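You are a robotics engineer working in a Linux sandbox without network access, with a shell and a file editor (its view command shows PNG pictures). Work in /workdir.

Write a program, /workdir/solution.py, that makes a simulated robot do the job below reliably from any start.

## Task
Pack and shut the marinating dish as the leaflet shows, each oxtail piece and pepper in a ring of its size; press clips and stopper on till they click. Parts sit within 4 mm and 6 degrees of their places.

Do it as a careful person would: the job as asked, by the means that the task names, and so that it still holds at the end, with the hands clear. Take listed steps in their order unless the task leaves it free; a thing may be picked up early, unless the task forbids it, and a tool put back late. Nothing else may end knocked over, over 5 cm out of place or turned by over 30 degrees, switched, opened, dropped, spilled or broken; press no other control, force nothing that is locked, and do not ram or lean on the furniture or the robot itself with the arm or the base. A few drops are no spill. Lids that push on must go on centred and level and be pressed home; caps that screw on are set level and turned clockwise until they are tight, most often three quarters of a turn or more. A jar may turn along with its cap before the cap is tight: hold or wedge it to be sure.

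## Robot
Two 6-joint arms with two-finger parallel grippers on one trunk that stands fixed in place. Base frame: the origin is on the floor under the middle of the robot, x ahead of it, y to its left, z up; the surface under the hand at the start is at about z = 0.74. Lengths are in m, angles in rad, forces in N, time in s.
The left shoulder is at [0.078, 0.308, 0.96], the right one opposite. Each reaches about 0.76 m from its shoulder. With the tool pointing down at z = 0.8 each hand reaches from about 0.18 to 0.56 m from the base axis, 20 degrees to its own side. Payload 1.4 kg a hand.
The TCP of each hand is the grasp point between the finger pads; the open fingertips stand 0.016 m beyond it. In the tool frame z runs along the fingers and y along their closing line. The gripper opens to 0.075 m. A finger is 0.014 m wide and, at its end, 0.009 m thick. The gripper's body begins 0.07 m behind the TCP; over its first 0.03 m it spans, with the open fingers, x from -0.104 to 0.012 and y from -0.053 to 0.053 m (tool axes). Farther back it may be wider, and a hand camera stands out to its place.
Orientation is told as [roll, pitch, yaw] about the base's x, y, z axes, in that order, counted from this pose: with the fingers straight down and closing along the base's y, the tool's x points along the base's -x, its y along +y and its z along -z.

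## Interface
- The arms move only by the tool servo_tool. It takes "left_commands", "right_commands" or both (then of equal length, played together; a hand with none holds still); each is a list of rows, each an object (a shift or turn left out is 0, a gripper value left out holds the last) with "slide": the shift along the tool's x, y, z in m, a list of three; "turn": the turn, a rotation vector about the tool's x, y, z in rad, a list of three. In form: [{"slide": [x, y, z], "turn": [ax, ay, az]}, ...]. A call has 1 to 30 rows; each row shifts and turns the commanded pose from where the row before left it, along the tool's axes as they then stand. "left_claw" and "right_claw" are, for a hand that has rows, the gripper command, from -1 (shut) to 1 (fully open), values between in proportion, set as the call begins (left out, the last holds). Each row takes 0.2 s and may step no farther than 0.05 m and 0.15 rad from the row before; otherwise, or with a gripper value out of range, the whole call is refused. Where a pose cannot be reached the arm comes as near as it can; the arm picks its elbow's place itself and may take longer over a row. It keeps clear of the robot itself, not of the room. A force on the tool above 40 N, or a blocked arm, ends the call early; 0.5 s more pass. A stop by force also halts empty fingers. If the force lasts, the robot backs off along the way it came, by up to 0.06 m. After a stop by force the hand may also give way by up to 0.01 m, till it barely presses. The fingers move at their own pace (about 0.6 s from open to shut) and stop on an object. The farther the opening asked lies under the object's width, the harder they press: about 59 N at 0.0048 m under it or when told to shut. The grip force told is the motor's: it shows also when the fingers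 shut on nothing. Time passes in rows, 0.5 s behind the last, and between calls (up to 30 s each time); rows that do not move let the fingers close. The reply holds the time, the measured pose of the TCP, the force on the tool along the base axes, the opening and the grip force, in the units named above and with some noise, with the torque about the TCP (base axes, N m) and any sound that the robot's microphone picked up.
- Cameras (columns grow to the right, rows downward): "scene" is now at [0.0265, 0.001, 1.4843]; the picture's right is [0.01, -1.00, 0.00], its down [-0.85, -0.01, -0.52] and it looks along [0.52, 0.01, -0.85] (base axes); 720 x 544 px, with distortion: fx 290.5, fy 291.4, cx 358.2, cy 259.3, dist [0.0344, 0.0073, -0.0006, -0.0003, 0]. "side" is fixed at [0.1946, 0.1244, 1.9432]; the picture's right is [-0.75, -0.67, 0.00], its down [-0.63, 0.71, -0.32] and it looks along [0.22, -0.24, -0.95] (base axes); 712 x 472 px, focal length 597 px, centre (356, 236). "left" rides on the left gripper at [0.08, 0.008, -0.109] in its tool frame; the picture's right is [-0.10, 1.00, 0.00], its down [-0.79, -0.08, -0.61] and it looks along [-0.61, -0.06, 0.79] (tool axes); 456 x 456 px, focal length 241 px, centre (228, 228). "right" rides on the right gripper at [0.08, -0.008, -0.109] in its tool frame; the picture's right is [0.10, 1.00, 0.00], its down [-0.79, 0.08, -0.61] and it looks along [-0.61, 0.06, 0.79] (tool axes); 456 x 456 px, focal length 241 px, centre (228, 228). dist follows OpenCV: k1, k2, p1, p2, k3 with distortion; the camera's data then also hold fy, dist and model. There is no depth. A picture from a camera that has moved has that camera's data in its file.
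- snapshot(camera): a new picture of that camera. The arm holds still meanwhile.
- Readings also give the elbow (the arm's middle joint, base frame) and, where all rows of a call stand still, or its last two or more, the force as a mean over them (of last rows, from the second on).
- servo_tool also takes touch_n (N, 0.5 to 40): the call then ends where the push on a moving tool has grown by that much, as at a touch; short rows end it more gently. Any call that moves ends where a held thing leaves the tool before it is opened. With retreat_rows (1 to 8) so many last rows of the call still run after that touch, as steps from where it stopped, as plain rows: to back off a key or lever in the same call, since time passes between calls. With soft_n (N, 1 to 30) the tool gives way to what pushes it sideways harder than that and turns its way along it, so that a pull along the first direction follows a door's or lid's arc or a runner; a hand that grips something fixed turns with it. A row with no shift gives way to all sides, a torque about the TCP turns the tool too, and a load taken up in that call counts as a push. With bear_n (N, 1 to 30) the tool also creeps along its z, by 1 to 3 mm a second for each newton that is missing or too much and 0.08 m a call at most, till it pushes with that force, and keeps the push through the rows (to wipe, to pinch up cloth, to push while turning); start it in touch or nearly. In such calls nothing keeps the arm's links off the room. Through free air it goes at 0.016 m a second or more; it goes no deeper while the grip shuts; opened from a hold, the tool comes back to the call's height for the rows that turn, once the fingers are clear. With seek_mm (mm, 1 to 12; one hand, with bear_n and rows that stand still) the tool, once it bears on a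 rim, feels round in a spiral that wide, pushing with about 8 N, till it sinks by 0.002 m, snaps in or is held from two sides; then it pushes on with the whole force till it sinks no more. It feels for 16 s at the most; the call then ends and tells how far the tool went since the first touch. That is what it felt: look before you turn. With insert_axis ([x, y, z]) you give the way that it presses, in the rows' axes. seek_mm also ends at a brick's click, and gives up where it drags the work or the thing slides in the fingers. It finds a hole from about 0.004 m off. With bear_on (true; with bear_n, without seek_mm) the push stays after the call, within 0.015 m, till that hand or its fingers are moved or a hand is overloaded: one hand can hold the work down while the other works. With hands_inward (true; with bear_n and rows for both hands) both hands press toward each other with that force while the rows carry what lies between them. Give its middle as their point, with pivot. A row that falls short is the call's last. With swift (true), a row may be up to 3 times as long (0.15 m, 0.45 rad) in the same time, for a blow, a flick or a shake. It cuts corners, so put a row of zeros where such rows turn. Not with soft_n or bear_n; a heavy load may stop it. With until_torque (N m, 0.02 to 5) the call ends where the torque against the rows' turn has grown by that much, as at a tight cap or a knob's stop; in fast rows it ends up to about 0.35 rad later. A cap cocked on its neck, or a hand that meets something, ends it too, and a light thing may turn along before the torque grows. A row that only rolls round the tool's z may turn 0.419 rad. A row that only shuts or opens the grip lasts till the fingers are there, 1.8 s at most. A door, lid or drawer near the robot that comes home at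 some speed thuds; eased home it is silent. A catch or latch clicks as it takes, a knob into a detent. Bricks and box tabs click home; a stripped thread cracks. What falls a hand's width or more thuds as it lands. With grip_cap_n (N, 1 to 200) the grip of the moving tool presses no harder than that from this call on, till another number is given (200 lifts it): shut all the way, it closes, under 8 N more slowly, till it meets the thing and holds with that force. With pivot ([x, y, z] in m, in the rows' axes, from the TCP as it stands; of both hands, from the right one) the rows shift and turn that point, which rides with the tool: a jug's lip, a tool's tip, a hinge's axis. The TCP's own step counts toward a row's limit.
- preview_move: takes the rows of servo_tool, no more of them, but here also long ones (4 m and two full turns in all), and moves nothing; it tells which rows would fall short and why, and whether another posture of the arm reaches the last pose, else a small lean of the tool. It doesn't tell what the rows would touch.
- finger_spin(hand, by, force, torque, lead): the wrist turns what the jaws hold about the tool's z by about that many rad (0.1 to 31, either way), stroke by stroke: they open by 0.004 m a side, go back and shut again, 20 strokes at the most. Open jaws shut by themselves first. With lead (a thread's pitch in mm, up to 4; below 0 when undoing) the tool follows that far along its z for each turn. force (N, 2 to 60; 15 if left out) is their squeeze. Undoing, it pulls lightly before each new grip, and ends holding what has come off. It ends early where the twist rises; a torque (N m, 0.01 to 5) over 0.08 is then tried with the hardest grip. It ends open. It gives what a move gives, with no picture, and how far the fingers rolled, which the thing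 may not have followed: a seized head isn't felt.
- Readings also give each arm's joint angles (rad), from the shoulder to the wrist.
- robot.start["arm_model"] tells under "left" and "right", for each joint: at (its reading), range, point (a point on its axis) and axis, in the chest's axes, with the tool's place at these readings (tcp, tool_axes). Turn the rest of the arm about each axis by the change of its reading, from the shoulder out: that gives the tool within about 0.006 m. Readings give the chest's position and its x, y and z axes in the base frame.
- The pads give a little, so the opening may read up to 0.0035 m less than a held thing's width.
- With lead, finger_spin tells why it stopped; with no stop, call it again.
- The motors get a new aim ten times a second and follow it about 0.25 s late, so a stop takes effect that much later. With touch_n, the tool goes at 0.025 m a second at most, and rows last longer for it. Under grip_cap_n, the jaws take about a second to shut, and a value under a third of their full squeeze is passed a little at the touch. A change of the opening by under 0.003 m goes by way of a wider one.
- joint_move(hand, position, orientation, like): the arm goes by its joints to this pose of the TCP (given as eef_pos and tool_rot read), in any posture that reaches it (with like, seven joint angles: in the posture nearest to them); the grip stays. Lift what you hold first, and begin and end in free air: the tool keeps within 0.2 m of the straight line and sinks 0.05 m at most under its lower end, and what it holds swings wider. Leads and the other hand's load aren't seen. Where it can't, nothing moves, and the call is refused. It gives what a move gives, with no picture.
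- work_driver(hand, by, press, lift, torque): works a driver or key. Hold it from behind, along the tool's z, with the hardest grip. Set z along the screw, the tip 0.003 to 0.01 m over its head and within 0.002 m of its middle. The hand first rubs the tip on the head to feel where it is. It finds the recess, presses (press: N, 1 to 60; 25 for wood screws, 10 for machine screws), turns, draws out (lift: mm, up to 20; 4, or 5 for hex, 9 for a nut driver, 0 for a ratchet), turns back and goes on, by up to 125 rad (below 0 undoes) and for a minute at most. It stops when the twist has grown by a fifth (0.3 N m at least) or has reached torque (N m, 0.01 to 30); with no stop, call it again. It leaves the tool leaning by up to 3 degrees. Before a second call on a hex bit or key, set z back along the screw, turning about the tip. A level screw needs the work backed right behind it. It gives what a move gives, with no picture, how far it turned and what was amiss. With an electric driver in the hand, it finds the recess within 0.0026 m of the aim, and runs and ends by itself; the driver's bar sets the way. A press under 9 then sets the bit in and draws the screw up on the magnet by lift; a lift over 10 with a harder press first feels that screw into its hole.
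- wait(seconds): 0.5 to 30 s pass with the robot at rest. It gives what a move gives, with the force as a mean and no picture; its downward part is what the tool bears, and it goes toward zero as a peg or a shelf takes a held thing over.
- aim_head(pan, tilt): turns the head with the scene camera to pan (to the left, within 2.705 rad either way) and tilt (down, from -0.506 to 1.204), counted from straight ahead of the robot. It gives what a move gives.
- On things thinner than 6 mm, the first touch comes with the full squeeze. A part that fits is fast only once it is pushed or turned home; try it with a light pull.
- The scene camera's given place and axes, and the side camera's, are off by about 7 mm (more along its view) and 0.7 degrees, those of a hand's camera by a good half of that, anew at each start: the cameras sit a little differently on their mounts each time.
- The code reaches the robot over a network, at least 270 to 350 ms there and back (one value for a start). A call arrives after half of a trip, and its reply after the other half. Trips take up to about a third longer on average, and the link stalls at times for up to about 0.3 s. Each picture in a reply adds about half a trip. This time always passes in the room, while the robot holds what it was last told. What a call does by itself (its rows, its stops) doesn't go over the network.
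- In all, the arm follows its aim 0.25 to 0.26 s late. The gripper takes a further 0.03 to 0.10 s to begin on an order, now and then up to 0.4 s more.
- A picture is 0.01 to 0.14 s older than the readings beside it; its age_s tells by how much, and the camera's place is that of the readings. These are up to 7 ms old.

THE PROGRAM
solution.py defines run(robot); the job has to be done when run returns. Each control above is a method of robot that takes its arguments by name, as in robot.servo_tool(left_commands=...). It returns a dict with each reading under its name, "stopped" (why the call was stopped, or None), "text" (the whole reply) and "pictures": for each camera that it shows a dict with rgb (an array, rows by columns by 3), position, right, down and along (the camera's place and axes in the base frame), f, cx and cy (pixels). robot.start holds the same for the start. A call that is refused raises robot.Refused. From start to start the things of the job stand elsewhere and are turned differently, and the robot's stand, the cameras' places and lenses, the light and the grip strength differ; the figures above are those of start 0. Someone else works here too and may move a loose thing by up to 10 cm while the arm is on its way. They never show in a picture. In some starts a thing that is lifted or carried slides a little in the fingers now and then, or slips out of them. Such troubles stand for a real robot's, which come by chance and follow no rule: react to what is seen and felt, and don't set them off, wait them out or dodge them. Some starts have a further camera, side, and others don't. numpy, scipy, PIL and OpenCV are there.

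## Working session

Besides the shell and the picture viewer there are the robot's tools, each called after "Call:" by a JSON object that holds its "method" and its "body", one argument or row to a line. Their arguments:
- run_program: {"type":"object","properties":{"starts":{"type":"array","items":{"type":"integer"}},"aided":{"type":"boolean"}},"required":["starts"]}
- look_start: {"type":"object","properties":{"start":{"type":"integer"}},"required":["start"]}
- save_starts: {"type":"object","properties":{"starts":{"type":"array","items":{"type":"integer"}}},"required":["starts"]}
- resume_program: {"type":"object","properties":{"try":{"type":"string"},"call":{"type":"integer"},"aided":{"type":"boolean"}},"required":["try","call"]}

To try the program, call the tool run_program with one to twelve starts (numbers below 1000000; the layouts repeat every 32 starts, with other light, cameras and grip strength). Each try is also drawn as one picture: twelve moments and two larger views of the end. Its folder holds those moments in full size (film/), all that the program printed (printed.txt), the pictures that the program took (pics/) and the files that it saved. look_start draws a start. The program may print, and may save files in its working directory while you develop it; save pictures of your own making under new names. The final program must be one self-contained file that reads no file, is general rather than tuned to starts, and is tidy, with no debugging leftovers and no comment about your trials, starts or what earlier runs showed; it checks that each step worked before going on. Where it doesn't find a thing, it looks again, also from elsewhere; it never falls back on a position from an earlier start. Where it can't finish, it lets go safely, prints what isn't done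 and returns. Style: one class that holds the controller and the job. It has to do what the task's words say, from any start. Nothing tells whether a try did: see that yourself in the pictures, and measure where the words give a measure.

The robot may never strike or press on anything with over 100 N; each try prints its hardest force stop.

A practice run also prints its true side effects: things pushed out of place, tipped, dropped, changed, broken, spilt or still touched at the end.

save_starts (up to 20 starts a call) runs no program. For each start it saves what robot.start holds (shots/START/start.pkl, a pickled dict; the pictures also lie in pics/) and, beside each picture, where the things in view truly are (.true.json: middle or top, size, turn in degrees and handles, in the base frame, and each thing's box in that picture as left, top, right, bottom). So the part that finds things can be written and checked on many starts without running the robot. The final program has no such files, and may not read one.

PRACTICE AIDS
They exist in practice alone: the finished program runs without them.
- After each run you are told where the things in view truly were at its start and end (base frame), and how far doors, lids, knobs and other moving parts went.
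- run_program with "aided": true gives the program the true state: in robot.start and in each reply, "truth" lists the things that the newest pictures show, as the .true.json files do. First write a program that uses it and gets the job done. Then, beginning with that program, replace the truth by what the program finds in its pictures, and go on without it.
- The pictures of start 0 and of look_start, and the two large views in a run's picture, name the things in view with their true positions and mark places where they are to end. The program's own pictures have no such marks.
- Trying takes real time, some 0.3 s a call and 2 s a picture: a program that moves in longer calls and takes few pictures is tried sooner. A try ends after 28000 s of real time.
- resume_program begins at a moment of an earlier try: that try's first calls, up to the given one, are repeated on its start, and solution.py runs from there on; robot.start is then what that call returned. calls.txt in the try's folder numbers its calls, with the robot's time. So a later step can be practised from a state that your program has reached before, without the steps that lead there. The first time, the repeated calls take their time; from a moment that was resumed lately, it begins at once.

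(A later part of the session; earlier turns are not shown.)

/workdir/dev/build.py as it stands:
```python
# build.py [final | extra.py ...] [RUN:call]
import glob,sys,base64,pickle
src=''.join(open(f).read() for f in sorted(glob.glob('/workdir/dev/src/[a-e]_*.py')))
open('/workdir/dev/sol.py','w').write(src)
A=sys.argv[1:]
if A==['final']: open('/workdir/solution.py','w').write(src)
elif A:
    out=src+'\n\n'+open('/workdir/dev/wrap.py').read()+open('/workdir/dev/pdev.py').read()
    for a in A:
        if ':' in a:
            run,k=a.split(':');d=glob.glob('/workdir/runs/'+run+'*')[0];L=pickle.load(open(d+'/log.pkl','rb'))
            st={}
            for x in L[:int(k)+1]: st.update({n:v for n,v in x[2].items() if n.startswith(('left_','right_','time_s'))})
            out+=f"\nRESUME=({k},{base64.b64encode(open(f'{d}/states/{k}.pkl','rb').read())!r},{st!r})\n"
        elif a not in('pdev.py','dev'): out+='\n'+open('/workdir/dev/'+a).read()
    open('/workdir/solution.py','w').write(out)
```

Call:
{"method": "run_program", "body": {
  "starts": [140,172,152,154,148,155,153,133,134,156,157,158],
  "aided": true
}}

```text
start 140: the program ran to its end; ended at 1873 s after 725 calls; force stops 0; side effects: none; picture: runs/050_start140/film.png
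truly, at the start (base frame, m): marinating dish middle [0.305, -0.25, 0.77], turned -90.0 degrees; marinating rack middle [0.449, 0.05, 0.761], turned -90.0 degrees; large curried oxtail piece middle [0.304, 0.125, 0.761], turned -70.0 degrees; large curried oxtail piece middle [0.304, 0.05, 0.761], turned -3.0 degrees; large curried oxtail piece middle [0.233, -0.004, 0.761], turned 13.0 degrees; large curried oxtail piece middle [0.471, 0.231, 0.757], turned -88.0 degrees; small curried oxtail piece middle [0.347, 0.23, 0.757], turned -172.0 degrees; small curried oxtail piece middle [0.304, -0.026, 0.761], turned -3.0 degrees; scotch bonnet pepper middle [0.43, -0.224, 0.756], turned 152.0 degrees; scotch bonnet pepper middle [0.498, -0.125, 0.756], turned 99.0 degrees; marinating lid middle [0.332, -0.623, 0.757], turned 84.0 degrees; lid clip middle [0.172, -0.147, 0.751], turned 162.0 degrees; lid clip middle [0.471, -0.446, 0.751], turned 121.0 degrees; lid clip middle [0.435, -0.282, 0.751], turned -78.0 degrees; lid clip middle [0.245, -0.432, 0.751], turned -112.0 degrees; vent stopper middle [0.45, -0.175, 0.752], turned -170.0 degrees
truly, at the end (base frame, m): marinating dish middle [0.314, -0.261, 0.77], turned -102.0 degrees; marinating rack middle [0.315, -0.261, 0.767], turned -102.0 degrees; large curried oxtail piece middle [0.261, -0.326, 0.77], turned 127.0 degrees; large curried oxtail piece middle [0.336, -0.343, 0.77], turned 7.0 degrees; large curried oxtail piece middle [0.296, -0.176, 0.77], turned -71.0 degrees; large curried oxtail piece middle [0.369, -0.192, 0.77], turned 0.0 degrees; small curried oxtail piece middle [0.272, -0.251, 0.77], turned 83.0 degrees; small curried oxtail piece middle [0.358, -0.269, 0.77], turned 25.0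 degrees; scotch bonnet pepper middle [0.324, -0.224, 0.769], turned -170.0 degrees; scotch bonnet pepper middle [0.309, -0.296, 0.769], turned -75.0 degrees; marinating lid middle [0.314, -0.26, 0.81], turned 78.0 degrees; lid clip middle [0.322, -0.405, 0.799], turned 78.0 degrees; lid clip middle [0.306, -0.117, 0.799], turned -102.0 degrees; lid clip middle [0.248, -0.389, 0.799], turned -102.0 degrees; lid clip middle [0.38, -0.133, 0.799], turned 78.0 degrees; vent stopper middle [0.314, -0.26, 0.828], turned -136.0 degrees
Setback: the right hand met something on its way down
The dish is packed and shut.

start 172: the program ran to its end; ended at 1719 s after 683 calls; force stops 0; side effects: none; picture: runs/050_start172/film.png
truly, at the start (base frame, m): marinating dish middle [0.305, -0.25, 0.77], turned -90.0 degrees; marinating rack middle [0.449, 0.05, 0.761], turned -90.0 degrees; large curried oxtail piece middle [0.304, 0.125, 0.761], turned -70.0 degrees; large curried oxtail piece middle [0.304, 0.05, 0.761], turned -3.0 degrees; large curried oxtail piece middle [0.233, -0.004, 0.761], turned 13.0 degrees; large curried oxtail piece middle [0.471, 0.231, 0.757], turned -88.0 degrees; small curried oxtail piece middle [0.347, 0.23, 0.757], turned -172.0 degrees; small curried oxtail piece middle [0.304, -0.026, 0.761], turned -3.0 degrees; scotch bonnet pepper middle [0.43, -0.224, 0.756], turned 152.0 degrees; scotch bonnet pepper middle [0.498, -0.125, 0.756], turned 99.0 degrees; marinating lid middle [0.332, -0.623, 0.757], turned 84.0 degrees; lid clip middle [0.172, -0.147, 0.751], turned 162.0 degrees; lid clip middle [0.471, -0.446, 0.751], turned 121.0 degrees; lid clip middle [0.435, -0.282, 0.751], turned -78.0 degrees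; lid clip middle [0.245, -0.432, 0.751], turned -112.0 degrees; vent stopper middle [0.45, -0.175, 0.752], turned -170.0 degrees
truly, at the end (base frame, m): marinating dish middle [0.305, -0.257, 0.77], turned -90.0 degrees; marinating rack middle [0.305, -0.258, 0.767], turned -90.0 degrees; large curried oxtail piece middle [0.264, -0.334, 0.77], turned 137.0 degrees; large curried oxtail piece middle [0.341, -0.331, 0.77], turned 18.0 degrees; large curried oxtail piece middle [0.265, -0.181, 0.77], turned -100.0 degrees; large curried oxtail piece middle [0.342, -0.18, 0.77], turned 20.0 degrees; small curried oxtail piece middle [0.261, -0.258, 0.77], turned -156.0 degrees; small curried oxtail piece middle [0.35, -0.258, 0.77], turned 39.0 degrees; scotch bonnet pepper middle [0.306, -0.294, 0.769], turned 119.0 degrees; scotch bonnet pepper middle [0.305, -0.22, 0.769], turned 30.0 degrees; marinating lid middle [0.304, -0.257, 0.81], turned 90.0 degrees; lid clip middle [0.344, -0.119, 0.799], turned -90.0 degrees; lid clip middle [0.268, -0.118, 0.799], turned -90.0 degrees; lid clip middle [0.342, -0.397, 0.799], turned -90.0 degrees; lid clip middle [0.266, -0.396, 0.799], turned -90.0 degrees; vent stopper middle [0.304, -0.257, 0.828], turned 96.0 degrees
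Setback: the rack was moved while the left hand looked at it
Setback: no hand can bring the clip to its place
Setback: no hand can bring the clip to its place
The dish is packed and shut.

start 152: the program ran to its end; ended at 1499 s after 566 calls; force stops 0; side effects: none; picture: runs/050_start152/film.png
truly, at the start (base frame, m): marinating dish middle [0.344, -0.094, 0.77], turned -86.0 degrees; marinating rack middle [0.599, 0.231, 0.761], turned -147.0 degrees; large curried oxtail piece middle [0.37, 0.208, 0.761], turned 176.0 degrees; large curried oxtail piece middle [0.357, 0.381, 0.757], turned 42.0 degrees; large curried oxtail piece middle [0.286, 0.125, 0.761], turned 64.0 degrees; large curried oxtail piece middle [0.286, 0.275, 0.761], turned 131.0 degrees; small curried oxtail piece middle [0.282, 0.201, 0.761], turned -70.0 degrees; small curried oxtail piece middle [0.354, 0.124, 0.761], turned -3.0 degrees; scotch bonnet pepper middle [0.51, -0.048, 0.756], turned 72.0 degrees; scotch bonnet pepper middle [0.501, -0.17, 0.756], turned -57.0 degrees; marinating lid middle [0.406, -0.38, 0.757], turned 179.0 degrees; lid clip middle [0.515, -0.223, 0.751], turned 79.0 degrees; lid clip middle [0.489, 0.044, 0.751], turned 31.0 degrees; lid clip middle [0.22, 0.008, 0.751], turned 158.0 degrees; lid clip middle [0.562, -0.17, 0.751], turned 16.0 degrees; vent stopper middle [0.541, -0.107, 0.752], turned -102.0 degrees
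truly, at the end (base frame, m): marinating dish middle [0.362, -0.092, 0.77], turned -86.0 degrees; marinating rack middle [0.362, -0.092, 0.767], turned 94.0 degrees; large curried oxtail piece middle [0.318, -0.019, 0.77], turned -127.0 degrees; large curried oxtail piece middle [0.326, -0.171, 0.77], turned -38.0 degrees; large curried oxtail piece middle [0.405, -0.167, 0.77], turned -141.0 degrees; large curried oxtail piece middle [0.393, -0.015, 0.77], turned -62.0 degrees; small curried oxtail piece middle [0.318, -0.095, 0.77], turned -67.0 degrees; small curried oxtail piece middle [0.407, -0.089, 0.77], turned -47.0 degrees; scotch bonnet pepper middle [0.36, -0.057, 0.769], turned -93.0 degrees; scotch bonnet pepper middle [0.365, -0.129, 0.769], turned 160.0 degrees; marinating lid middle [0.362, -0.092, 0.81], turned 94.0 degrees; lid clip middle [0.408, -0.229, 0.799], turned 94.0 degrees; lid clip middle [0.391, 0.049, 0.799], turned -86.0 degrees; lid clip middle [0.332, -0.233, 0.799], turned 93.0 degrees; lid clip middle [0.315, 0.044, 0.799], turned 94.0 degrees; vent stopper middle [0.362, -0.092, 0.828], turned 99.0 degrees
Setback: the pepper is not where it was seen
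The dish is packed and shut.

start 154: the program ran to its end; ended at 1728 s after 655 calls; force stops 0; side effects: none; picture: runs/050_start154/film.png
truly, at the start (base frame, m): marinating dish middle [0.355, -0.15, 0.77], turned -90.0 degrees; marinating rack middle [0.544, 0.26, 0.761], turned -32.0 degrees; large curried oxtail piece middle [0.338, 0.265, 0.761], turned -71.0 degrees; large curried oxtail piece middle [0.338, 0.19, 0.761], turned -4.0 degrees; large curried oxtail piece middle [0.269, 0.116, 0.761], turned 63.0 degrees; large curried oxtail piece middle [0.271, 0.266, 0.761], turned 130.0 degrees; small curried oxtail piece middle [0.266, 0.192, 0.761], turned -71.0 degrees; small curried oxtail piece middle [0.337, 0.114, 0.761], turned -4.0 degrees; scotch bonnet pepper middle [0.545, 0.035, 0.756], turned 148.0 degrees; scotch bonnet pepper middle [0.484, -0.159, 0.756], turned 107.0 degrees; marinating lid middle [0.395, -0.522, 0.757], turned -50.0 degrees; lid clip middle [0.559, -0.133, 0.751], turned -157.0 degrees; lid clip middle [0.482, -0.239, 0.751], turned 2.0 degrees; lid clip middle [0.242, -0.158, 0.751], turned -26.0 degrees; lid clip middle [0.55, -0.279, 0.751], turned -139.0 degrees; vent stopper middle [0.506, -0.08, 0.752], turned -59.0 degrees
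truly, at the end (base frame, m): marinating dish middle [0.379, -0.16, 0.77], turned -91.0 degrees; marinating rack middle [0.378, -0.159, 0.767], turned -91.0 degrees; large curried oxtail piece middle [0.416, -0.084, 0.77], turned 119.0 degrees; large curried oxtail piece middle [0.338, -0.235, 0.77], turned 114.0 degrees; large curried oxtail piece middle [0.416, -0.237, 0.77], turned -131.0 degrees; large curried oxtail piece middle [0.34, -0.082, 0.77], turned 63.0 degrees; small curried oxtail piece middle [0.333, -0.159, 0.77], turned 54.0 degrees; small curried oxtail piece middle [0.422, -0.159, 0.77], turned 41.0 degrees; scotch bonnet pepper middle [0.379, -0.124, 0.769], turned -36.0 degrees; scotch bonnet pepper middle [0.378, -0.194, 0.769], turned -130.0 degrees; marinating lid middle [0.379, -0.16, 0.81], turned -91.0 degrees; lid clip middle [0.418, -0.022, 0.799], turned -91.0 degrees; lid clip middle [0.339, -0.299, 0.799], turned -91.0 degrees; lid clip middle [0.342, -0.021, 0.799], turned -90.0 degrees; lid clip middle [0.415, -0.3, 0.799], turned 90.0 degrees; vent stopper middle [0.379, -0.16, 0.828], turned -36.0 degrees
The dish is packed and shut.

start 148: the program ran to its end; ended at 1537 s after 628 calls; force stops 0; side effects: none; picture: runs/050_start148/film.png
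truly, at the start (base frame, m): marinating dish middle [0.366, -0.102, 0.77], turned -94.0 degrees; marinating rack middle [0.583, 0.25, 0.761], turned -95.0 degrees; large curried oxtail piece middle [0.353, 0.275, 0.761], turned -70.0 degrees; large curried oxtail piece middle [0.354, 0.2, 0.761], turned -3.0 degrees; large curried oxtail piece middle [0.286, 0.125, 0.761], turned 64.0 degrees; large curried oxtail piece middle [0.267, 0.408, 0.757], turned 136.0 degrees; small curried oxtail piece middle [0.448, 0.302, 0.757], turned -106.0 degrees; small curried oxtail piece middle [0.354, 0.124, 0.761], turned -3.0 degrees; scotch bonnet pepper middle [0.508, -0.186, 0.756], turned -3.0 degrees; scotch bonnet pepper middle [0.55, 0.012, 0.756], turned 109.0 degrees; marinating lid middle [0.388, -0.389, 0.757], turned -1.0 degrees; lid clip middle [0.508, -0.086, 0.751], turned -86.0 degrees; lid clip middle [0.494, 0.011, 0.751], turned -16.0 degrees; lid clip middle [0.232, -0.035, 0.751], turned -150.0 degrees; lid clip middle [0.498, -0.256, 0.751], turned -53.0 degrees; vent stopper middle [0.552, -0.127, 0.752], turned 101.0 degrees
truly, at the end (base frame, m): marinating dish middle [0.366, -0.102, 0.77], turned -94.0 degrees; marinating rack middle [0.367, -0.103, 0.767], turned -93.0 degrees; large curried oxtail piece middle [0.323, -0.176, 0.77], turned 126.0 degrees; large curried oxtail piece middle [0.409, -0.029, 0.77], turned -30.0 degrees; large curried oxtail piece middle [0.399, -0.18, 0.77], turned -140.0 degrees; large curried oxtail piece middle [0.335, -0.024, 0.77], turned 76.0 degrees; small curried oxtail piece middle [0.324, -0.1, 0.77], turned -111.0 degrees; small curried oxtail piece middle [0.412, -0.105, 0.77], turned -67.0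 degrees; scotch bonnet pepper middle [0.365, -0.14, 0.769], turned 26.0 degrees; scotch bonnet pepper middle [0.369, -0.066, 0.769], turned 124.0 degrees; marinating lid middle [0.366, -0.103, 0.81], turned -94.0 degrees; lid clip middle [0.337, 0.039, 0.799], turned -94.0 degrees; lid clip middle [0.413, 0.034, 0.799], turned -94.0 degrees; lid clip middle [0.319, -0.239, 0.799], turned 87.0 degrees; lid clip middle [0.395, -0.244, 0.799], turned 86.0 degrees; vent stopper middle [0.366, -0.103, 0.828], turned -56.0 degrees
Setback: the pepper is not where it was seen
The dish is packed and shut.

start 155: the program ran to its end; ended at 1618 s after 644 calls; force stops 0; side effects: none; picture: runs/050_start155/film.png
truly, at the start (base frame, m): marinating dish middle [0.405, -0.2, 0.77], turned -90.0 degrees; marinating rack middle [0.599, 0.122, 0.761], turned -90.0 degrees; large curried oxtail piece middle [0.343, 0.17, 0.761], turned 113.0 degrees; large curried oxtail piece middle [0.39, 0.092, 0.761], turned -7.0 degrees; large curried oxtail piece middle [0.318, 0.022, 0.761], turned 60.0 degrees; large curried oxtail piece middle [0.397, 0.285, 0.757], turned 81.0 degrees; small curried oxtail piece middle [0.319, 0.099, 0.761], turned -74.0 degrees; small curried oxtail piece middle [0.385, 0.017, 0.761], turned -7.0 degrees; scotch bonnet pepper middle [0.484, 0.012, 0.756], turned -169.0 degrees; scotch bonnet pepper middle [0.594, -0.308, 0.756], turned 68.0 degrees; marinating lid middle [0.457, -0.469, 0.757], turned 6.0 degrees; lid clip middle [0.533, -0.187, 0.751], turned -59.0 degrees; lid clip middle [0.607, -0.115, 0.751], turned 139.0 degrees; lid clip middle [0.275, -0.152, 0.751], turned -169.0 degrees; lid clip middle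 [0.531, -0.246, 0.751], turned -72.0 degrees; vent stopper middle [0.542, -0.104, 0.752], turned 12.0 degrees
truly, at the end (base frame, m): marinating dish middle [0.406, -0.2, 0.77], turned -90.0 degrees; marinating rack middle [0.407, -0.2, 0.767], turned -90.0 degrees; large curried oxtail piece middle [0.368, -0.125, 0.77], turned 53.0 degrees; large curried oxtail piece middle [0.444, -0.276, 0.77], turned -171.0 degrees; large curried oxtail piece middle [0.444, -0.123, 0.77], turned 18.0 degrees; large curried oxtail piece middle [0.366, -0.277, 0.77], turned 138.0 degrees; small curried oxtail piece middle [0.364, -0.2, 0.77], turned -61.0 degrees; small curried oxtail piece middle [0.451, -0.201, 0.77], turned 26.0 degrees; scotch bonnet pepper middle [0.409, -0.237, 0.769], turned -17.0 degrees; scotch bonnet pepper middle [0.405, -0.164, 0.769], turned -68.0 degrees; marinating lid middle [0.406, -0.2, 0.81], turned 90.0 degrees; lid clip middle [0.443, -0.34, 0.799], turned -90.0 degrees; lid clip middle [0.445, -0.062, 0.799], turned -90.0 degrees; lid clip middle [0.369, -0.061, 0.799], turned -91.0 degrees; lid clip middle [0.367, -0.339, 0.799], turned -90.0 degrees; vent stopper middle [0.406, -0.2, 0.828], turned 33.0 degrees
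The dish is packed and shut.

start 153: the program ran to its end; ended at 1450 s after 601 calls; force stops 0; side effects: none; picture: runs/050_start153/film.png
truly, at the start (base frame, m): marinating dish middle [0.355, -0.2, 0.77], turned -90.0 degrees; marinating rack middle [0.577, 0.116, 0.761], turned -167.0 degrees; large curried oxtail piece middle [0.344, 0.166, 0.761], turned -67.0 degrees; large curried oxtail piece middle [0.349, 0.283, 0.757], turned 177.0 degrees; large curried oxtail piece middle [0.285, 0.013, 0.761], turned 67.0 degrees; large curried oxtail piece middle [0.242, 0.291, 0.757], turned -81.0 degrees; small curried oxtail piece middle [0.229, -0.113, 0.757], turned -14.0 degrees; small curried oxtail piece middle [0.352, 0.016, 0.761], turned 0.0 degrees; scotch bonnet pepper middle [0.546, -0.023, 0.756], turned 170.0 degrees; scotch bonnet pepper middle [0.494, -0.094, 0.756], turned 66.0 degrees; marinating lid middle [0.394, -0.532, 0.757], turned 159.0 degrees; lid clip middle [0.527, -0.265, 0.751], turned 17.0 degrees; lid clip middle [0.507, -0.163, 0.751], turned 106.0 degrees; lid clip middle [0.56, -0.325, 0.751], turned 177.0 degrees; lid clip middle [0.517, -0.204, 0.751], turned 75.0 degrees; vent stopper middle [0.545, -0.106, 0.752], turned 83.0 degrees
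truly, at the end (base frame, m): marinating dish middle [0.378, -0.2, 0.77], turned -91.0 degrees; marinating rack middle [0.377, -0.199, 0.767], turned 90.0 degrees; large curried oxtail piece middle [0.338, -0.276, 0.77], turned 140.0 degrees; large curried oxtail piece middle [0.34, -0.123, 0.77], turned -103.0 degrees; large curried oxtail piece middle [0.415, -0.276, 0.77], turned 108.0 degrees; large curried oxtail piece middle [0.416, -0.125, 0.77], turned 34.0 degrees; small curried oxtail piece middle [0.422, -0.201, 0.77], turned -98.0 degrees; small curried oxtail piece middle [0.332, -0.199, 0.77], turned 29.0 degrees; scotch bonnet pepper middle [0.378, -0.235, 0.769], turned 109.0 degrees; scotch bonnet pepper middle [0.38, -0.163, 0.769], turned -131.0 degrees; marinating lid middle [0.377, -0.2, 0.81], turned 89.0 degrees; lid clip middle [0.338, -0.338, 0.799], turned -90.0 degrees; lid clip middle [0.341, -0.06, 0.799], turned -90.0 degrees; lid clip middle [0.417, -0.061, 0.799], turned -90.0 degrees; lid clip middle [0.414, -0.339, 0.799], turned -90.0 degrees; vent stopper middle [0.377, -0.2, 0.828], turned 103.0 degrees
The dish is packed and shut.

start 133: the program ran to its end; ended at 2765 s after 1018 calls; force stops 0; side effects: none; picture: runs/050_start133/film.png
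truly, at the start (base frame, m): marinating dish middle [0.355, -0.1, 0.77], turned -90.0 degrees; marinating rack middle [0.503, 0.197, 0.761], turned -93.0 degrees; large curried oxtail piece middle [0.354, 0.275, 0.761], turned -70.0 degrees; large curried oxtail piece middle [0.276, 0.175, 0.761], turned -38.0 degrees; large curried oxtail piece middle [0.383, 0.366, 0.757], turned 171.0 degrees; large curried oxtail piece middle [0.286, 0.275, 0.761], turned 131.0 degrees; small curried oxtail piece middle [0.494, -0.081, 0.757], turned 49.0 degrees; small curried oxtail piece middle [0.354, 0.124, 0.761], turned -3.0 degrees; scotch bonnet pepper middle [0.505, 0.041, 0.756], turned -99.0 degrees; scotch bonnet pepper middle [0.228, -0.044, 0.756], turned -82.0 degrees; marinating lid middle [0.384, -0.44, 0.757], turned 35.0 degrees; lid clip middle [0.229, -0.192, 0.751], turned 42.0 degrees; lid clip middle [0.492, -0.239, 0.751], turned 48.0 degrees; lid clip middle [0.507, -0.163, 0.751], turned -37.0 degrees; lid clip middle [0.486, -0.006, 0.751], turned 92.0 degrees; vent stopper middle [0.567, -0.075, 0.752], turned -46.0 degrees
truly, at the end (base frame, m): marinating dish middle [0.355, -0.1, 0.77], turned -90.0 degrees; marinating rack middle [0.356, -0.1, 0.767], turned -90.0 degrees; large curried oxtail piece middle [0.392, -0.023, 0.77], turned 115.0 degrees; large curried oxtail piece middle [0.395, -0.177, 0.77], turned -125.0 degrees; large curried oxtail piece middle [0.316, -0.023, 0.77], turned 64.0 degrees; large curried oxtail piece middle [0.311, 0.247, 0.768], turned -158.0 degrees; small curried oxtail piece middle [0.399, -0.099, 0.77], turned 78.0 degrees; small curried oxtail piece middle [0.311, -0.101, 0.77], turned 48.0 degrees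; scotch bonnet pepper middle [0.354, -0.063, 0.769], turned -133.0 degrees; scotch bonnet pepper middle [0.355, -0.134, 0.769], turned -93.0 degrees; marinating lid middle [0.384, -0.44, 0.757], turned 35.0 degrees; lid clip middle [0.229, -0.192, 0.751], turned 42.0 degrees; lid clip middle [0.492, -0.239, 0.751], turned 48.0 degrees; lid clip middle [0.507, -0.163, 0.751], turned -37.0 degrees; lid clip middle [0.486, -0.006, 0.751], turned 92.0 degrees; vent stopper middle [0.567, -0.075, 0.752], turned -46.0 degrees
Setback: the left hand was stopped on its way
Setback: the left hand does not come up
Setback: a large oxtail is not to be seen
Setback: a large oxtail is not to be seen
Setback: a large oxtail is not to be seen
Setback: a large oxtail is not to be seen
Setback: a large oxtail is not to be seen
Setback: a large oxtail is not to be seen
Setback: a large oxtail is not to be seen
Setback: a large oxtail is not to be seen
Setback: a large oxtail is not to be seen
Setback: a large oxtail is not to be seen
Setback: a large oxtail is not to be seen
Setback: a large oxtail is not to be seen
Not done: 1 x large oxtail, 1 x lid, 4 x clip, 1 x stopper

start 134: the program ran to its end; ended at 1521 s after 602 calls; force stops 0; side effects: none; picture: runs/050_start134/film.png
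truly, at the start (base frame, m): marinating dish middle [0.355, -0.25, 0.77], turned -90.0 degrees; marinating rack middle [0.497, 0.153, 0.761], turned 92.0 degrees; large curried oxtail piece middle [0.362, 0.137, 0.761], turned 27.0 degrees; large curried oxtail piece middle [0.256, 0.194, 0.757], turned 107.0 degrees; large curried oxtail piece middle [0.286, -0.025, 0.761], turned 64.0 degrees; large curried oxtail piece middle [0.475, -0.028, 0.757], turned -128.0 degrees; small curried oxtail piece middle [0.282, 0.051, 0.761], turned -70.0 degrees; small curried oxtail piece middle [0.354, -0.026, 0.761], turned -3.0 degrees; scotch bonnet pepper middle [0.561, -0.039, 0.756], turned 34.0 degrees; scotch bonnet pepper middle [0.512, -0.099, 0.756], turned 124.0 degrees; marinating lid middle [0.404, -0.621, 0.757], turned 50.0 degrees; lid clip middle [0.496, -0.199, 0.751], turned 0.0 degrees; lid clip middle [0.228, -0.164, 0.751], turned 50.0 degrees; lid clip middle [0.561, -0.406, 0.751], turned -166.0 degrees; lid clip middle [0.251, -0.273, 0.751], turned 3.0 degrees; vent stopper middle [0.556, -0.228, 0.752], turned -165.0 degrees
truly, at the end (base frame, m): marinating dish middle [0.377, -0.26, 0.77], turned -90.0 degrees; marinating rack middle [0.377, -0.261, 0.767], turned 90.0 degrees; large curried oxtail piece middle [0.339, -0.336, 0.77], turned 142.0 degrees; large curried oxtail piece middle [0.336, -0.185, 0.77], turned 51.0 degrees; large curried oxtail piece middle [0.413, -0.184, 0.77], turned 34.0 degrees; large curried oxtail piece middle [0.415, -0.334, 0.77], turned 14.0 degrees; small curried oxtail piece middle [0.421, -0.26, 0.77], turned -64.0 degrees; small curried oxtail piece middle [0.332, -0.26, 0.77], turned 33.0 degrees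; scotch bonnet pepper middle [0.377, -0.224, 0.769], turned -120.0 degrees; scotch bonnet pepper middle [0.377, -0.298, 0.769], turned 138.0 degrees; marinating lid middle [0.377, -0.26, 0.81], turned -90.0 degrees; lid clip middle [0.34, -0.399, 0.799], turned -90.0 degrees; lid clip middle [0.339, -0.121, 0.799], turned 90.0 degrees; lid clip middle [0.415, -0.12, 0.799], turned -90.0 degrees; lid clip middle [0.416, -0.398, 0.799], turned -90.0 degrees; vent stopper middle [0.377, -0.26, 0.828], turned 171.0 degrees
The dish is packed and shut.

start 156: the program ran to its end; ended at 1570 s after 639 calls; force stops 0; side effects: none; picture: runs/050_start156/film.png
truly, at the start (base frame, m): marinating dish middle [0.411, -0.235, 0.77], turned -87.0 degrees; marinating rack middle [0.638, 0.158, 0.761], turned 147.0 degrees; large curried oxtail piece middle [0.31, 0.295, 0.757], turned 163.0 degrees; large curried oxtail piece middle [0.391, 0.063, 0.761], turned -2.0 degrees; large curried oxtail piece middle [0.326, -0.013, 0.761], turned 65.0 degrees; large curried oxtail piece middle [0.433, 0.257, 0.757], turned -146.0 degrees; small curried oxtail piece middle [0.32, 0.063, 0.761], turned -69.0 degrees; small curried oxtail piece middle [0.393, -0.012, 0.761], turned -2.0 degrees; scotch bonnet pepper middle [0.53, -0.04, 0.756], turned -85.0 degrees; scotch bonnet pepper middle [0.601, -0.195, 0.756], turned 52.0 degrees; marinating lid middle [0.45, -0.567, 0.757], turned -19.0 degrees; lid clip middle [0.608, -0.12, 0.751], turned 85.0 degrees; lid clip middle [0.601, -0.345, 0.751], turned 127.0 degrees; lid clip middle [0.535, -0.386, 0.751], turned 174.0 degrees; lid clip middle [0.561, -0.295, 0.751], turned -113.0 degrees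; vent stopper middle [0.533, -0.217, 0.752], turned -166.0 degrees
truly, at the end (base frame, m): marinating dish middle [0.412, -0.235, 0.77], turned -87.0 degrees; marinating rack middle [0.413, -0.233, 0.767], turned -87.0 degrees; large curried oxtail piece middle [0.455, -0.308, 0.77], turned 22.0 degrees; large curried oxtail piece middle [0.369, -0.161, 0.77], turned 179.0 degrees; large curried oxtail piece middle [0.38, -0.313, 0.77], turned -37.0 degrees; large curried oxtail piece middle [0.449, -0.156, 0.77], turned 36.0 degrees; small curried oxtail piece middle [0.458, -0.232, 0.77], turned -71.0 degrees; small curried oxtail piece middle [0.37, -0.236, 0.77], turned 50.0 degrees; scotch bonnet pepper middle [0.416, -0.27, 0.769], turned -139.0 degrees; scotch bonnet pepper middle [0.41, -0.197, 0.769], turned 76.0 degrees; marinating lid middle [0.412, -0.234, 0.81], turned -87.0 degrees; lid clip middle [0.382, -0.375, 0.799], turned 93.0 degrees; lid clip middle [0.458, -0.371, 0.799], turned 94.0 degrees; lid clip middle [0.366, -0.098, 0.799], turned -87.0 degrees; lid clip middle [0.442, -0.094, 0.799], turned -86.0 degrees; vent stopper middle [0.412, -0.234, 0.828], turned 13.0 degrees
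The dish is packed and shut.

start 157: the program ran to its end; ended at 1666 s after 659 calls; force stops 0; side effects: none; picture: runs/050_start157/film.png
truly, at the start (base frame, m): marinating dish middle [0.353, -0.088, 0.77], turned -89.0 degrees; marinating rack middle [0.57, 0.312, 0.761], turned 169.0 degrees; large curried oxtail piece middle [0.329, 0.386, 0.757], turned 111.0 degrees; large curried oxtail piece middle [0.438, 0.114, 0.757], turned 173.0 degrees; large curried oxtail piece middle [0.59, 0.161, 0.757], turned 2.0 degrees; large curried oxtail piece middle [0.223, 0.392, 0.757], turned -19.0 degrees; small curried oxtail piece middle [0.282, 0.201, 0.761], turned -70.0 degrees; small curried oxtail piece middle [0.354, 0.124, 0.761], turned -3.0 degrees; scotch bonnet pepper middle [0.558, -0.004, 0.756], turned 62.0 degrees; scotch bonnet pepper middle [0.483, -0.059, 0.756], turned -96.0 degrees; marinating lid middle [0.404, -0.466, 0.757], turned -138.0 degrees; lid clip middle [0.487, -0.146, 0.751], turned 113.0 degrees; lid clip middle [0.49, 0.014, 0.751], turned 41.0 degrees; lid clip middle [0.468, -0.197, 0.751], turned -158.0 degrees; lid clip middle [0.549, -0.22, 0.751], turned 38.0 degrees; vent stopper middle [0.561, -0.128, 0.752], turned 29.0 degrees
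truly, at the end (base frame, m): marinating dish middle [0.353, -0.088, 0.77], turned -89.0 degrees; marinating rack middle [0.354, -0.089, 0.767], turned 91.0 degrees; large curried oxtail piece middle [0.315, -0.012, 0.77], turned 47.0 degrees; large curried oxtail piece middle [0.393, -0.163, 0.77], turned 78.0 degrees; large curried oxtail piece middle [0.319, -0.164, 0.77], turned -28.0 degrees; large curried oxtail piece middle [0.389, -0.014, 0.77], turned -115.0 degrees; small curried oxtail piece middle [0.309, -0.089, 0.77], turned -98.0 degrees; small curried oxtail piece middle [0.398, -0.088, 0.77], turned 29.0 degrees; scotch bonnet pepper middle [0.355, -0.051, 0.769], turned 139.0 degrees; scotch bonnet pepper middle [0.354, -0.123, 0.769], turned 75.0 degrees; marinating lid middle [0.354, -0.089, 0.81], turned -89.0 degrees; lid clip middle [0.394, -0.227, 0.799], turned 91.0 degrees; lid clip middle [0.313, 0.05, 0.799], turned -88.0 degrees; lid clip middle [0.318, -0.228, 0.799], turned 91.0 degrees; lid clip middle [0.389, 0.051, 0.799], turned 91.0 degrees; vent stopper middle [0.354, -0.089, 0.828], turned 25.0 degrees
Setback: the left hand met something on its way down
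The dish is packed and shut.

start 158: the program ran to its end; ended at 1456 s after 578 calls; force stops 0; side effects: none; picture: runs/050_start158/film.png
truly, at the start (base frame, m): marinating dish middle [0.285, -0.165, 0.77], turned -75.0 degrees; marinating rack middle [0.541, 0.232, 0.761], turned 82.0 degrees; large curried oxtail piece middle [0.19, 0.326, 0.757], turned -12.0 degrees; large curried oxtail piece middle [0.304, 0.15, 0.761], turned -3.0 degrees; large curried oxtail piece middle [0.236, 0.075, 0.761], turned 64.0 degrees; large curried oxtail piece middle [0.377, 0.328, 0.757], turned -137.0 degrees; small curried oxtail piece middle [0.232, 0.151, 0.761], turned -70.0 degrees; small curried oxtail piece middle [0.304, 0.074, 0.761], turned -3.0 degrees; scotch bonnet pepper middle [0.416, 0.082, 0.756], turned -74.0 degrees; scotch bonnet pepper middle [0.488, 0.064, 0.756], turned -43.0 degrees; marinating lid middle [0.351, -0.527, 0.757], turned 129.0 degrees; lid clip middle [0.44, -0.258, 0.751], turned 164.0 degrees; lid clip middle [0.467, -0.12, 0.751], turned -119.0 degrees; lid clip middle [0.493, -0.181, 0.751], turned 49.0 degrees; lid clip middle [0.506, -0.313, 0.751], turned 93.0 degrees; vent stopper middle [0.453, -0.027, 0.752], turned 77.0 degrees
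truly, at the end (base frame, m): marinating dish middle [0.285, -0.166, 0.77], turned -75.0 degrees; marinating rack middle [0.286, -0.167, 0.767], turned 105.0 degrees; large curried oxtail piece middle [0.303, -0.081, 0.77], turned 155.0 degrees; large curried oxtail piece middle [0.341, -0.229, 0.77], turned -160.0 degrees; large curried oxtail piece middle [0.269, -0.249, 0.77], turned 123.0 degrees; large curried oxtail piece middle [0.228, -0.103, 0.77], turned -82.0 degrees; small curried oxtail piece middle [0.243, -0.177, 0.77], turned -128.0 degrees; small curried oxtail piece middle [0.329, -0.154, 0.77], turned 47.0 degrees; scotch bonnet pepper middle [0.296, -0.201, 0.769], turned 99.0 degrees; scotch bonnet pepper middle [0.276, -0.133, 0.769], turned -11.0 degrees; marinating lid middle [0.286, -0.166, 0.81], turned 105.0 degrees; lid clip middle [0.285, -0.31, 0.799], turned 105.0 degrees; lid clip middle [0.358, -0.29, 0.799], turned 105.0 degrees; lid clip middle [0.213, -0.041, 0.799], turned -74.0 degrees; lid clip middle [0.286, -0.022, 0.799], turned -75.0 degrees; vent stopper middle [0.286, -0.166, 0.828], turned 92.0 degrees
Setback: the right hand met something on its way down
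The dish is packed and shut.
```

```bash
cd /workdir; grep -nE "PLAN|SETBACK|!!|CONFIRM|INSPECTED" runs/050_start133/notes.txt | cut -c1-170 | sed -n 1,60p
```

```text
5:20 56s PLAN rack [512.4 197.1 740.0] left seat [362.8 -101.2 746.0] cost 1.5 w10 face 180 tilt 16 spin 0   cpu 0.2
27:58 157s  CONFIRM rack True TRUE[-0.0 -2.0 0.0 0.0] tilt 0 EST[-0.2 -1.3 0.0]
31:74 205s PLAN pepper [235.6 -44.5 740.0] right seat [366.8 -138.2 753.0] cost 3.8 w31 face 285 tilt 8 spin 60   cpu 0.3
53:98 265s  CONFIRM pepper True TRUE[0.7 -0.6 0.0 -63.0] tilt 0 EST[1.0 -1.1 0.0]
58:100 269s  INSPECTED True est [0.1 -1.8 0.1] rack[0.0 2.0 0.0] sc1.4/1.4
59:100 269s PLAN pepper [512.7 39.3 740.0] left seat [366.5 -65.7 753.0] cost 2.5 w31 face 255 tilt 0 spin 60   cpu 0.1
82:128 343s  CONFIRM pepper True TRUE[1.0 0.5 0.0 77.0] tilt 0 EST[0.6 0.2 0.0]
88:131 356s  INSPECTED True est [0.5 -0.7 0.5] rack[0.0 1.0 0.0] sc2.0/1.0 sc2.2/2.0
89:131 356s PLAN small oxtail [364.2 122.7 744.0] left seat [322.6 -100.9 753.0] cost 4.1 w43 face 225 tilt 16 spin 45   cpu 0.6
121:163 435s  CONFIRM small oxtail True TRUE[-0.3 1.1 0.0 6.5] tilt 0 EST[-1.1 1.1 0.0]
128:166 447s  INSPECTED True est [0.5 -0.8 0.5] rack[0.0 1.0 0.0] sm1.4/1.0 sc2.0/1.0 sc2.2/2.0
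129:166 447s PLAN small oxtail [505.8 -82.0 740.0] right seat [410.6 -100.4 753.0] cost 3.7 w43 face 180 tilt 8 spin 90   cpu 0.2
164:205 542s  CONFIRM small oxtail True TRUE[1.0 -1.2 0.0 4.0] tilt 0 EST[0.0 -0.4 0.0]
172:207 546s  INSPECTED True est [0.4 -0.9 0.5] rack[0.0 1.0 0.0] sm1.4/1.0 sm1.4/1.0 sc2.0/1.0 sc2.2/2.0
173:207 546s PLAN large oxtail [294.4 274.4 744.0] left seat [328.1 -25.6 753.0] cost 4.3 w48 face 15 tilt -8 spin 210   cpu 1.6
181:218 580s   !! thud stopped in row 12 (left hand): the held thing left the tool; the commanded pose is now the measured one
182:218 580s SETBACK the left hand was stopped on its way
191:224 596s  INSPECTED True est [0.5 -0.9 0.5] rack[0.0 1.0 0.0] sm1.4/1.0 sm1.4/1.0 sc2.0/1.0 sc2.2/2.0
193:261 693s PLAN large oxtail [362.8 275.3 744.0] left seat [404.3 -24.6 753.0] cost 4.1 w48 face 15 tilt -8 spin 105   cpu 1.4
234:314 818s  CONFIRM large oxtail True TRUE[1.4 -1.9 0.0 8.1] tilt 0 EST[0.4 -0.8 0.0]
243:318 834s  INSPECTED True est [0.5 -0.8 0.5] rack[0.0 1.0 0.0] la2.2/1.4 sm1.4/1.0 sm1.4/1.0 sc2.2/1.4 sc2.2/2.0
245:355 932s PLAN large oxtail [394.8 368.3 740.0] left seat [327.8 -24.4 753.0] cost 3.0 w48 face 15 tilt -8 spin 225   cpu 0.8
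268:379 989s  CONFIRM large oxtail True TRUE[2.2 0.2 0.0 9.3] tilt 0 EST[0.7 0.0 0.0]
278:382 1001s  INSPECTED True est [0.5 -1.0 0.5] rack[0.0 1.0 0.0] la2.2/1.4 la2.2/1.4 sm1.4/1.0 sm1.4/1.0 sc2.2/1.4 sc2.2/2.0
281:421 1110s PLAN large oxtail [281.5 173.6 744.0] left REST [340.0 140.0 744.0] cost 4.2 w55 face 135 tilt 8 spin 180   cpu 5.2
288:429 1132s   !!  stopped in row 4 (left hand): the held thing left the tool; the commanded pose is now the measured one
289:429 1132s SETBACK the left hand does not come up
293:471 1242s PLAN large oxtail [284.0 179.5 744.0] left REST [340.0 140.0 744.0] cost 4.4 w48 face 195 tilt 0 spin 165   cpu 7.1
306:491 1299s  CONFIRM large oxtail False 
308:528 1398s PLAN large oxtail [340.0 140.0 744.0] right seat [405.1 -176.6 753.0] cost 3.0 w48 face 180 tilt -8 spin 225   cpu 0.2
331:555 1466s  CONFIRM large oxtail True TRUE[1.8 0.8 0.0 6.6] tilt 0 EST[1.5 -0.2 0.0]
345:559 1474s  INSPECTED True est [0.5 -0.8 0.4] rack[0.0 1.0 0.0] la2.2/1.4 la1.4/2.2 la2.2/1.4 sm1.4/1.0 sm1.4/1.0 sc2.2/1.4 sc2.2/2.0
347:597 1577s SETBACK a large oxtail is not to be seen
350:635 1683s SETBACK a large oxtail is not to be seen
353:673 1789s SETBACK a large oxtail is not to be seen
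356:711 1895s SETBACK a large oxtail is not to be seen
359:749 2003s SETBACK a large oxtail is not to be seen
362:788 2112s SETBACK a large oxtail is not to be seen
365:826 2220s SETBACK a large oxtail is not to be seen
368:864 2324s SETBACK a large oxtail is not to be seen
371:902 2431s SETBACK a large oxtail is not to be seen
374:940 2539s SETBACK a large oxtail is not to be seen
377:978 2647s SETBACK a large oxtail is not to be seen
380:1017 2759s SETBACK a large oxtail is not to be seen
```

View /workdir/runs/050_start133/film.png

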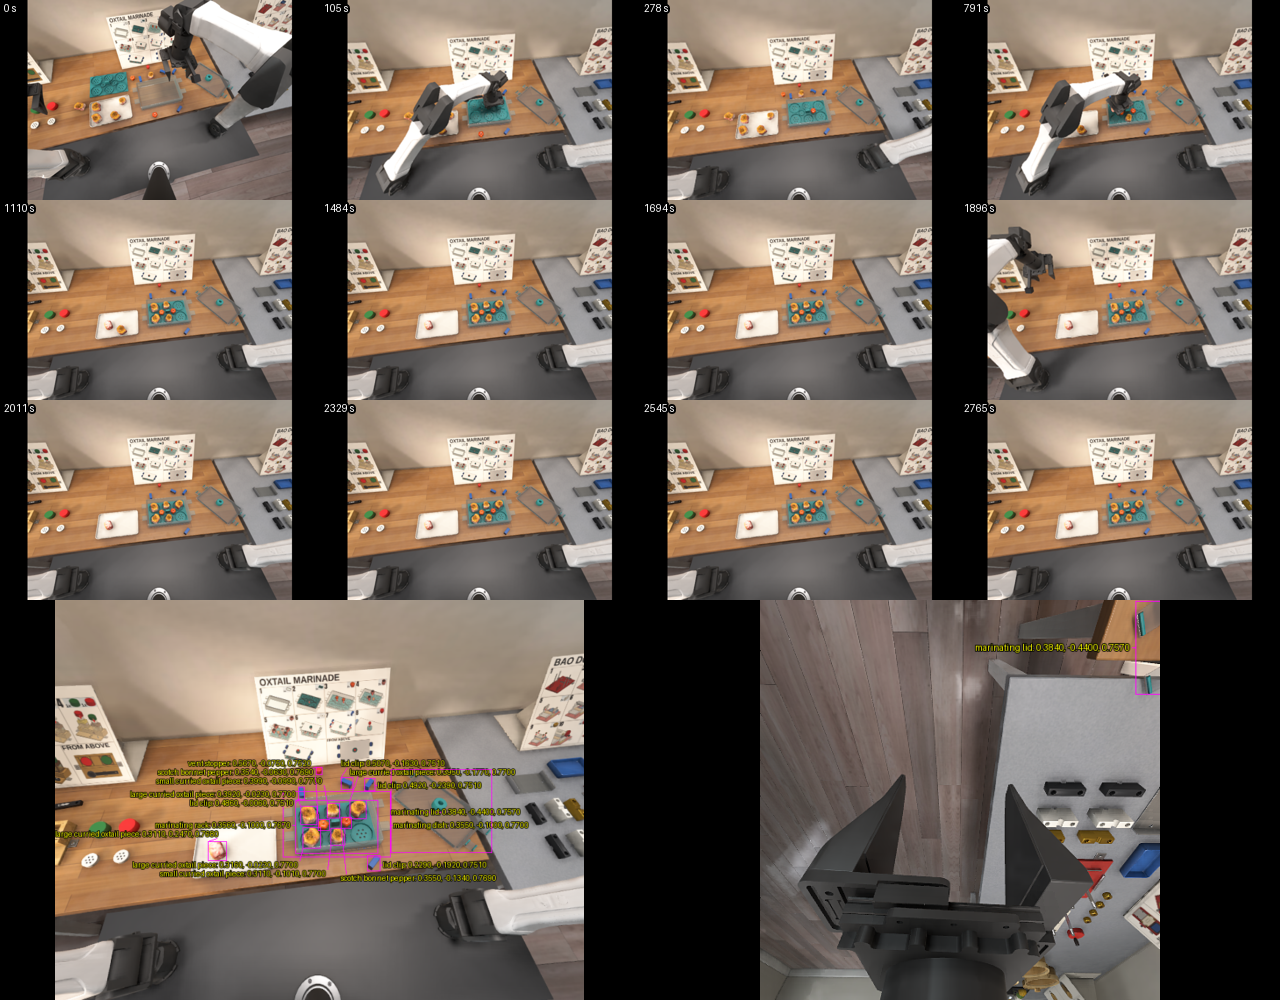

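```bash
cd /workdir; ls runs | sed 's/_start.*//' | uniq -c | tail -25 | tr '\n' ' '; echo; grep -E "held thing left|thud" runs/0[3-5]*/notes.txt | cut -c1-150 | tail -40
```

```text
      1 026       1 027       3 028       3 029       3 030       3 031       4 032       5 033       5 034       6 035       1 036       6 037       6 038       6 039       6 040       6 041       1 042       8 043      12 044       1 045       1 046       2 047       2 048       1 049      12 050 
runs/031_start67/notes.txt:516 1359s   !! thud 
runs/038_start94/notes.txt:65 188s   !!  stopped in row 5 (left hand): the held thing left the tool; the commanded pose is now the measured one
runs/038_start94/notes.txt:210 574s   !!  stopped in row 10 (right hand): the held thing left the tool; the commanded pose is now the measured one
runs/038_start94/notes.txt:250 679s   !! thud, thud 
runs/039_start96/notes.txt:507 1357s   !!  stopped in row 6 (right hand): the held thing left the tool; the commanded pose is now the measured one
runs/039_start99/notes.txt:244 659s   !!  stopped in row 1 (left hand): the held thing left the tool; the commanded pose is now the measured one
runs/040_start131/notes.txt:34 98s   !!  stopped in row 16 (left hand): the held thing left the tool; the commanded pose is now the measured one
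runs/040_start150/notes.txt:541 1467s   !!  stopped in row 7 (right hand): the held thing left the tool; the commanded pose is now the measured one
runs/044_start114/notes.txt:464 1192s   !!  stopped in row 6 (right hand): the held thing left the tool; the commanded pose is now the measured one
runs/044_start119/notes.txt:222 596s   !!  stopped in row 5 (left hand): the held thing left the tool; the commanded pose is now the measured one
runs/044_start123/notes.txt:479 1250s   !!  stopped in row 6 (right hand): the held thing left the tool; the commanded pose is now the measured one
runs/050_start133/notes.txt:218 580s   !! thud stopped in row 12 (left hand): the held thing left the tool; the commanded pose is now the measured one
runs/050_start133/notes.txt:429 1132s   !!  stopped in row 4 (left hand): the held thing left the tool; the commanded pose is now the measured one
```

```bash
cd /workdir; sed -n 173,192p runs/050_start133/notes.txt | cut -c1-260; sed -n 281,292p runs/050_start133/notes.txt | cut -c1-260; sed -n 208,222p runs/050_start133/calls.txt | cut -c1-200
```

```text
207 546s PLAN large oxtail [294.4 274.4 744.0] left seat [328.1 -25.6 753.0] cost 4.3 w48 face 15 tilt -8 spin 210   cpu 1.6
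211 564s    locate large oxtail  sup 0.87 c0.76 seen 0.99 h0 moved [1.2 -0.4 -0.1 0.0 -0.0 5.2] err[9.6 0.3 -0.1 -5.2]
211 564s    locate tray  sup 0.97 c0.95 seen 0.83 h0 moved [0.5 1.0 -1.4 0.2 -0.1 -0.1] 
211 564s    locate large oxtail  sup 0.78 c0.72 seen 0.99 h0 moved [-0.1 0.4 -0.2 0.0 -0.0 -176.3] err[8.8 0.3 -0.2 -3.8]
212 568s   lower [36.0] at [-0.5 -0.3 34.5] F[0.5 0.1 0.3] M[0.1 -0.2] lag[-2.7 0.9 -0.1]
214 572s   lower [13.0 0.0] at [-0.4 0.9 1.6] F[-3.1 1.2 1.3] M[-0.1 -0.1] lag[-2.0 -0.2 -0.9]
216 574s    hold sup 0.76 c0.67 seen 0.72 h0 gap 44.1 moved [0.5 -1.0 0.0 -0.0 0.0 -1.0] err[8.6 0.3 0.1 -6.7]
216 574s  take True gap 44.1
218 580s   !! thud stopped in row 12 (left hand): the held thing left the tool; the commanded pose is now the measured one
218 580s SETBACK the left hand was stopped on its way
222 590s survey 16 dish[11.1 -1.6 0.0 0.1] lid[6.8 -2.5 -0.0 -0.7] larg[11.8 2.3 0.0 165.6] larg[5.5 -1.4 0.0 170.2] larg[8.8 0.3 0.0 -3.8] clip[12.4 -0.9 0.0 0.2] clip[6.8 -2.0 0.0 -0.2] clip[7.7 -1.7 0.0 1.2] clip[11.4 -1.5 0.0 1.2] stop[12.2 -1.0 0.0 36.1]
224 596s    locate dish  sup 0.94 c0.86 seen 1.00 h0 moved [0.5 -0.2 -1.2 0.2 0.1 0.0] err[11.2 -1.1 -1.2 0.1]
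224 596s    locate rack  sup 0.78 c0.44 seen 0.64 h21 moved [0.5 -0.9 0.1 -0.1 -0.2 0.5] err[11.2 -0.5 -1.1 0.6]
224 596s    locate rack  sup 0.77 c0.44 seen 0.64 h21 moved [-0.0 0.0 -1.0 0.1 -0.1 -0.0] err[11.1 -0.6 -1.0 0.6]
224 596s    locate pepper  sup 1.00 c0.93 seen 0.97 h0 moved [0.8 -1.1 -0.0 -0.0 -0.0 -0.0] err[11.7 -1.1 -1.1 64.2]
224 596s    locate pepper  sup 1.00 c0.77 seen 0.97 h0 moved [1.5 0.8 -0.0 -0.0 0.0 0.0] err[10.1 -0.6 -1.0 -77.8]
224 596s    locate small oxtail  sup 0.93 c0.77 seen 0.97 h0 moved [-0.2 -0.6 -0.0 0.0 0.0 2.7] err[12.1 -1.1 -1.0 -2.2]
224 596s    locate small oxtail  sup 0.93 c0.80 seen 0.98 h0 moved [-1.1 0.7 0.0 0.0 0.0 3.8] err[12.1 -1.3 -0.9 0.6]
224 596s  INSPECTED True est [0.5 -0.9 0.5] rack[0.0 1.0 0.0] sm1.4/1.0 sm1.4/1.0 sc2.0/1.0 sc2.2/2.0
226 603s survey 16 dish[11.2 -1.1 0.0 0.1] lid[6.8 -2.5 -0.0 -0.7] larg[11.8 2.3 0.0 165.6] larg[5.5 -1.4 0.0 170.2] larg[8.8 0.3 0.0 -3.8] clip[12.4 -0.9 0.0 0.2] clip[6.8 -2.0 0.0 -0.2] clip[7.7 -1.7 0.0 1.2] clip[11.4 -1.5 0.0 1.2] stop[12.2 -1.0 0.0 36.1]
421 1110s PLAN large oxtail [281.5 173.6 744.0] left REST [340.0 140.0 744.0] cost 4.2 w55 face 135 tilt 8 spin 180   cpu 5.2
423 1120s    locate large oxtail  sup 0.71 c0.71 seen 0.99 h0 moved [-0.5 0.8 -0.2 0.0 -0.0 -171.6] err[9.0 -1.3 -0.2 -0.6]
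423 1120s    locate tray  sup 0.94 c0.93 seen 0.83 h0 moved [2.1 -1.0 -1.3 -0.3 0.3 0.2] 
424 1124s   lower [36.0] at [-0.2 -0.6 37.9] F[-0.9 0.6 0.5] M[-0.1 0.0] lag[0.9 1.1 -4.1]
426 1128s   lower [13.0 0.0] at [0.2 0.2 0.6] F[0.2 -0.5 -0.7] M[0.3 0.2] lag[1.1 0.6 -3.9]
428 1130s    hold sup 0.58 c0.61 seen 0.84 h0 gap 52.4 moved [0.7 0.3 0.0 0.0 0.0 -6.2] err[9.3 -1.7 -0.5 -6.3]
428 1130s  take True gap 52.4
429 1132s   !!  stopped in row 4 (left hand): the held thing left the tool; the commanded pose is now the measured one
429 1132s SETBACK the left hand does not come up
433 1141s survey 16 dish[11.2 -1.0 0.0 0.1] lid[6.8 -2.5 -0.0 -0.7] larg[5.0 0.5 0.0 173.1] clip[12.4 -0.9 0.0 0.2] clip[6.8 -2.0 0.0 -0.2] clip[7.7 -1.7 0.0 1.2] clip[11.4 -1.5 0.0 1.2] stop[12.2 -1.0 0.0 36.1]
434 1141s survey 16 dish[11.2 -1.0 0.0 0.1] lid[6.8 -2.5 -0.0 -0.7] larg[5.0 0.5 0.0 173.1] clip[12.4 -0.9 0.0 0.2] clip[6.8 -2.0 0.0 -0.2] clip[7.7 -1.7 0.0 1.2] clip[11.4 -1.5 0.0 1.2] stop[12.2 -1.0 0.0 36.1]
471 1242s survey 16 dish[11.2 -1.0 0.0 0.1] lid[6.8 -2.5 -0.0 -0.7] larg[5.0 0.5 0.0 173.1] clip[12.4 -0.9 0.0 0.2] clip[6.8 -2.0 0.0 -0.2] clip[7.7 -1.7 0.0 1.2] clip[11.4 -1.5 0.0 1.2] stop[12.2 -1.0 0.0 36.1]
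208 554.7 s servo_tool
209 561.6 s servo_tool
210 564.1 s servo_tool
211 564.4 s snapshot
212 567.8 s servo_tool
213 570.1 s servo_tool
214 572.1 s servo_tool
215 574.4 s servo_tool
216 574.7 s snapshot
217 577.0 s servo_tool
218 580.2 s servo_tool
219 581.9 s servo_tool
220 588.8 s servo_tool
221 589.9 s servo_tool
222 590.2 s snapshot
```

```bash
cd /workdir/dev; cp -r src src_v13; python build.py final; cp /workdir/solution.py /workdir/dev/final_v13.py; awk 'length>120' /workdir/solution.py | wc -l; grep -nE "open\(|truth|pickle|import " /workdir/solution.py; python -m pyflakes /workdir/solution.py 2>&1 | head; wc /workdir/solution.py
```

```text
0
2:import copy
3:import itertools
4:import math
5:from dataclasses import dataclass, field, replace
7:import cv2
8:import numpy as np
9:from scipy.optimize import least_squares, linear_sum_assignment
10:from scipy.spatial.transform import Rotation
python3.13: No module named pyflakes
  2155  15204 119889 /workdir/solution.py
```

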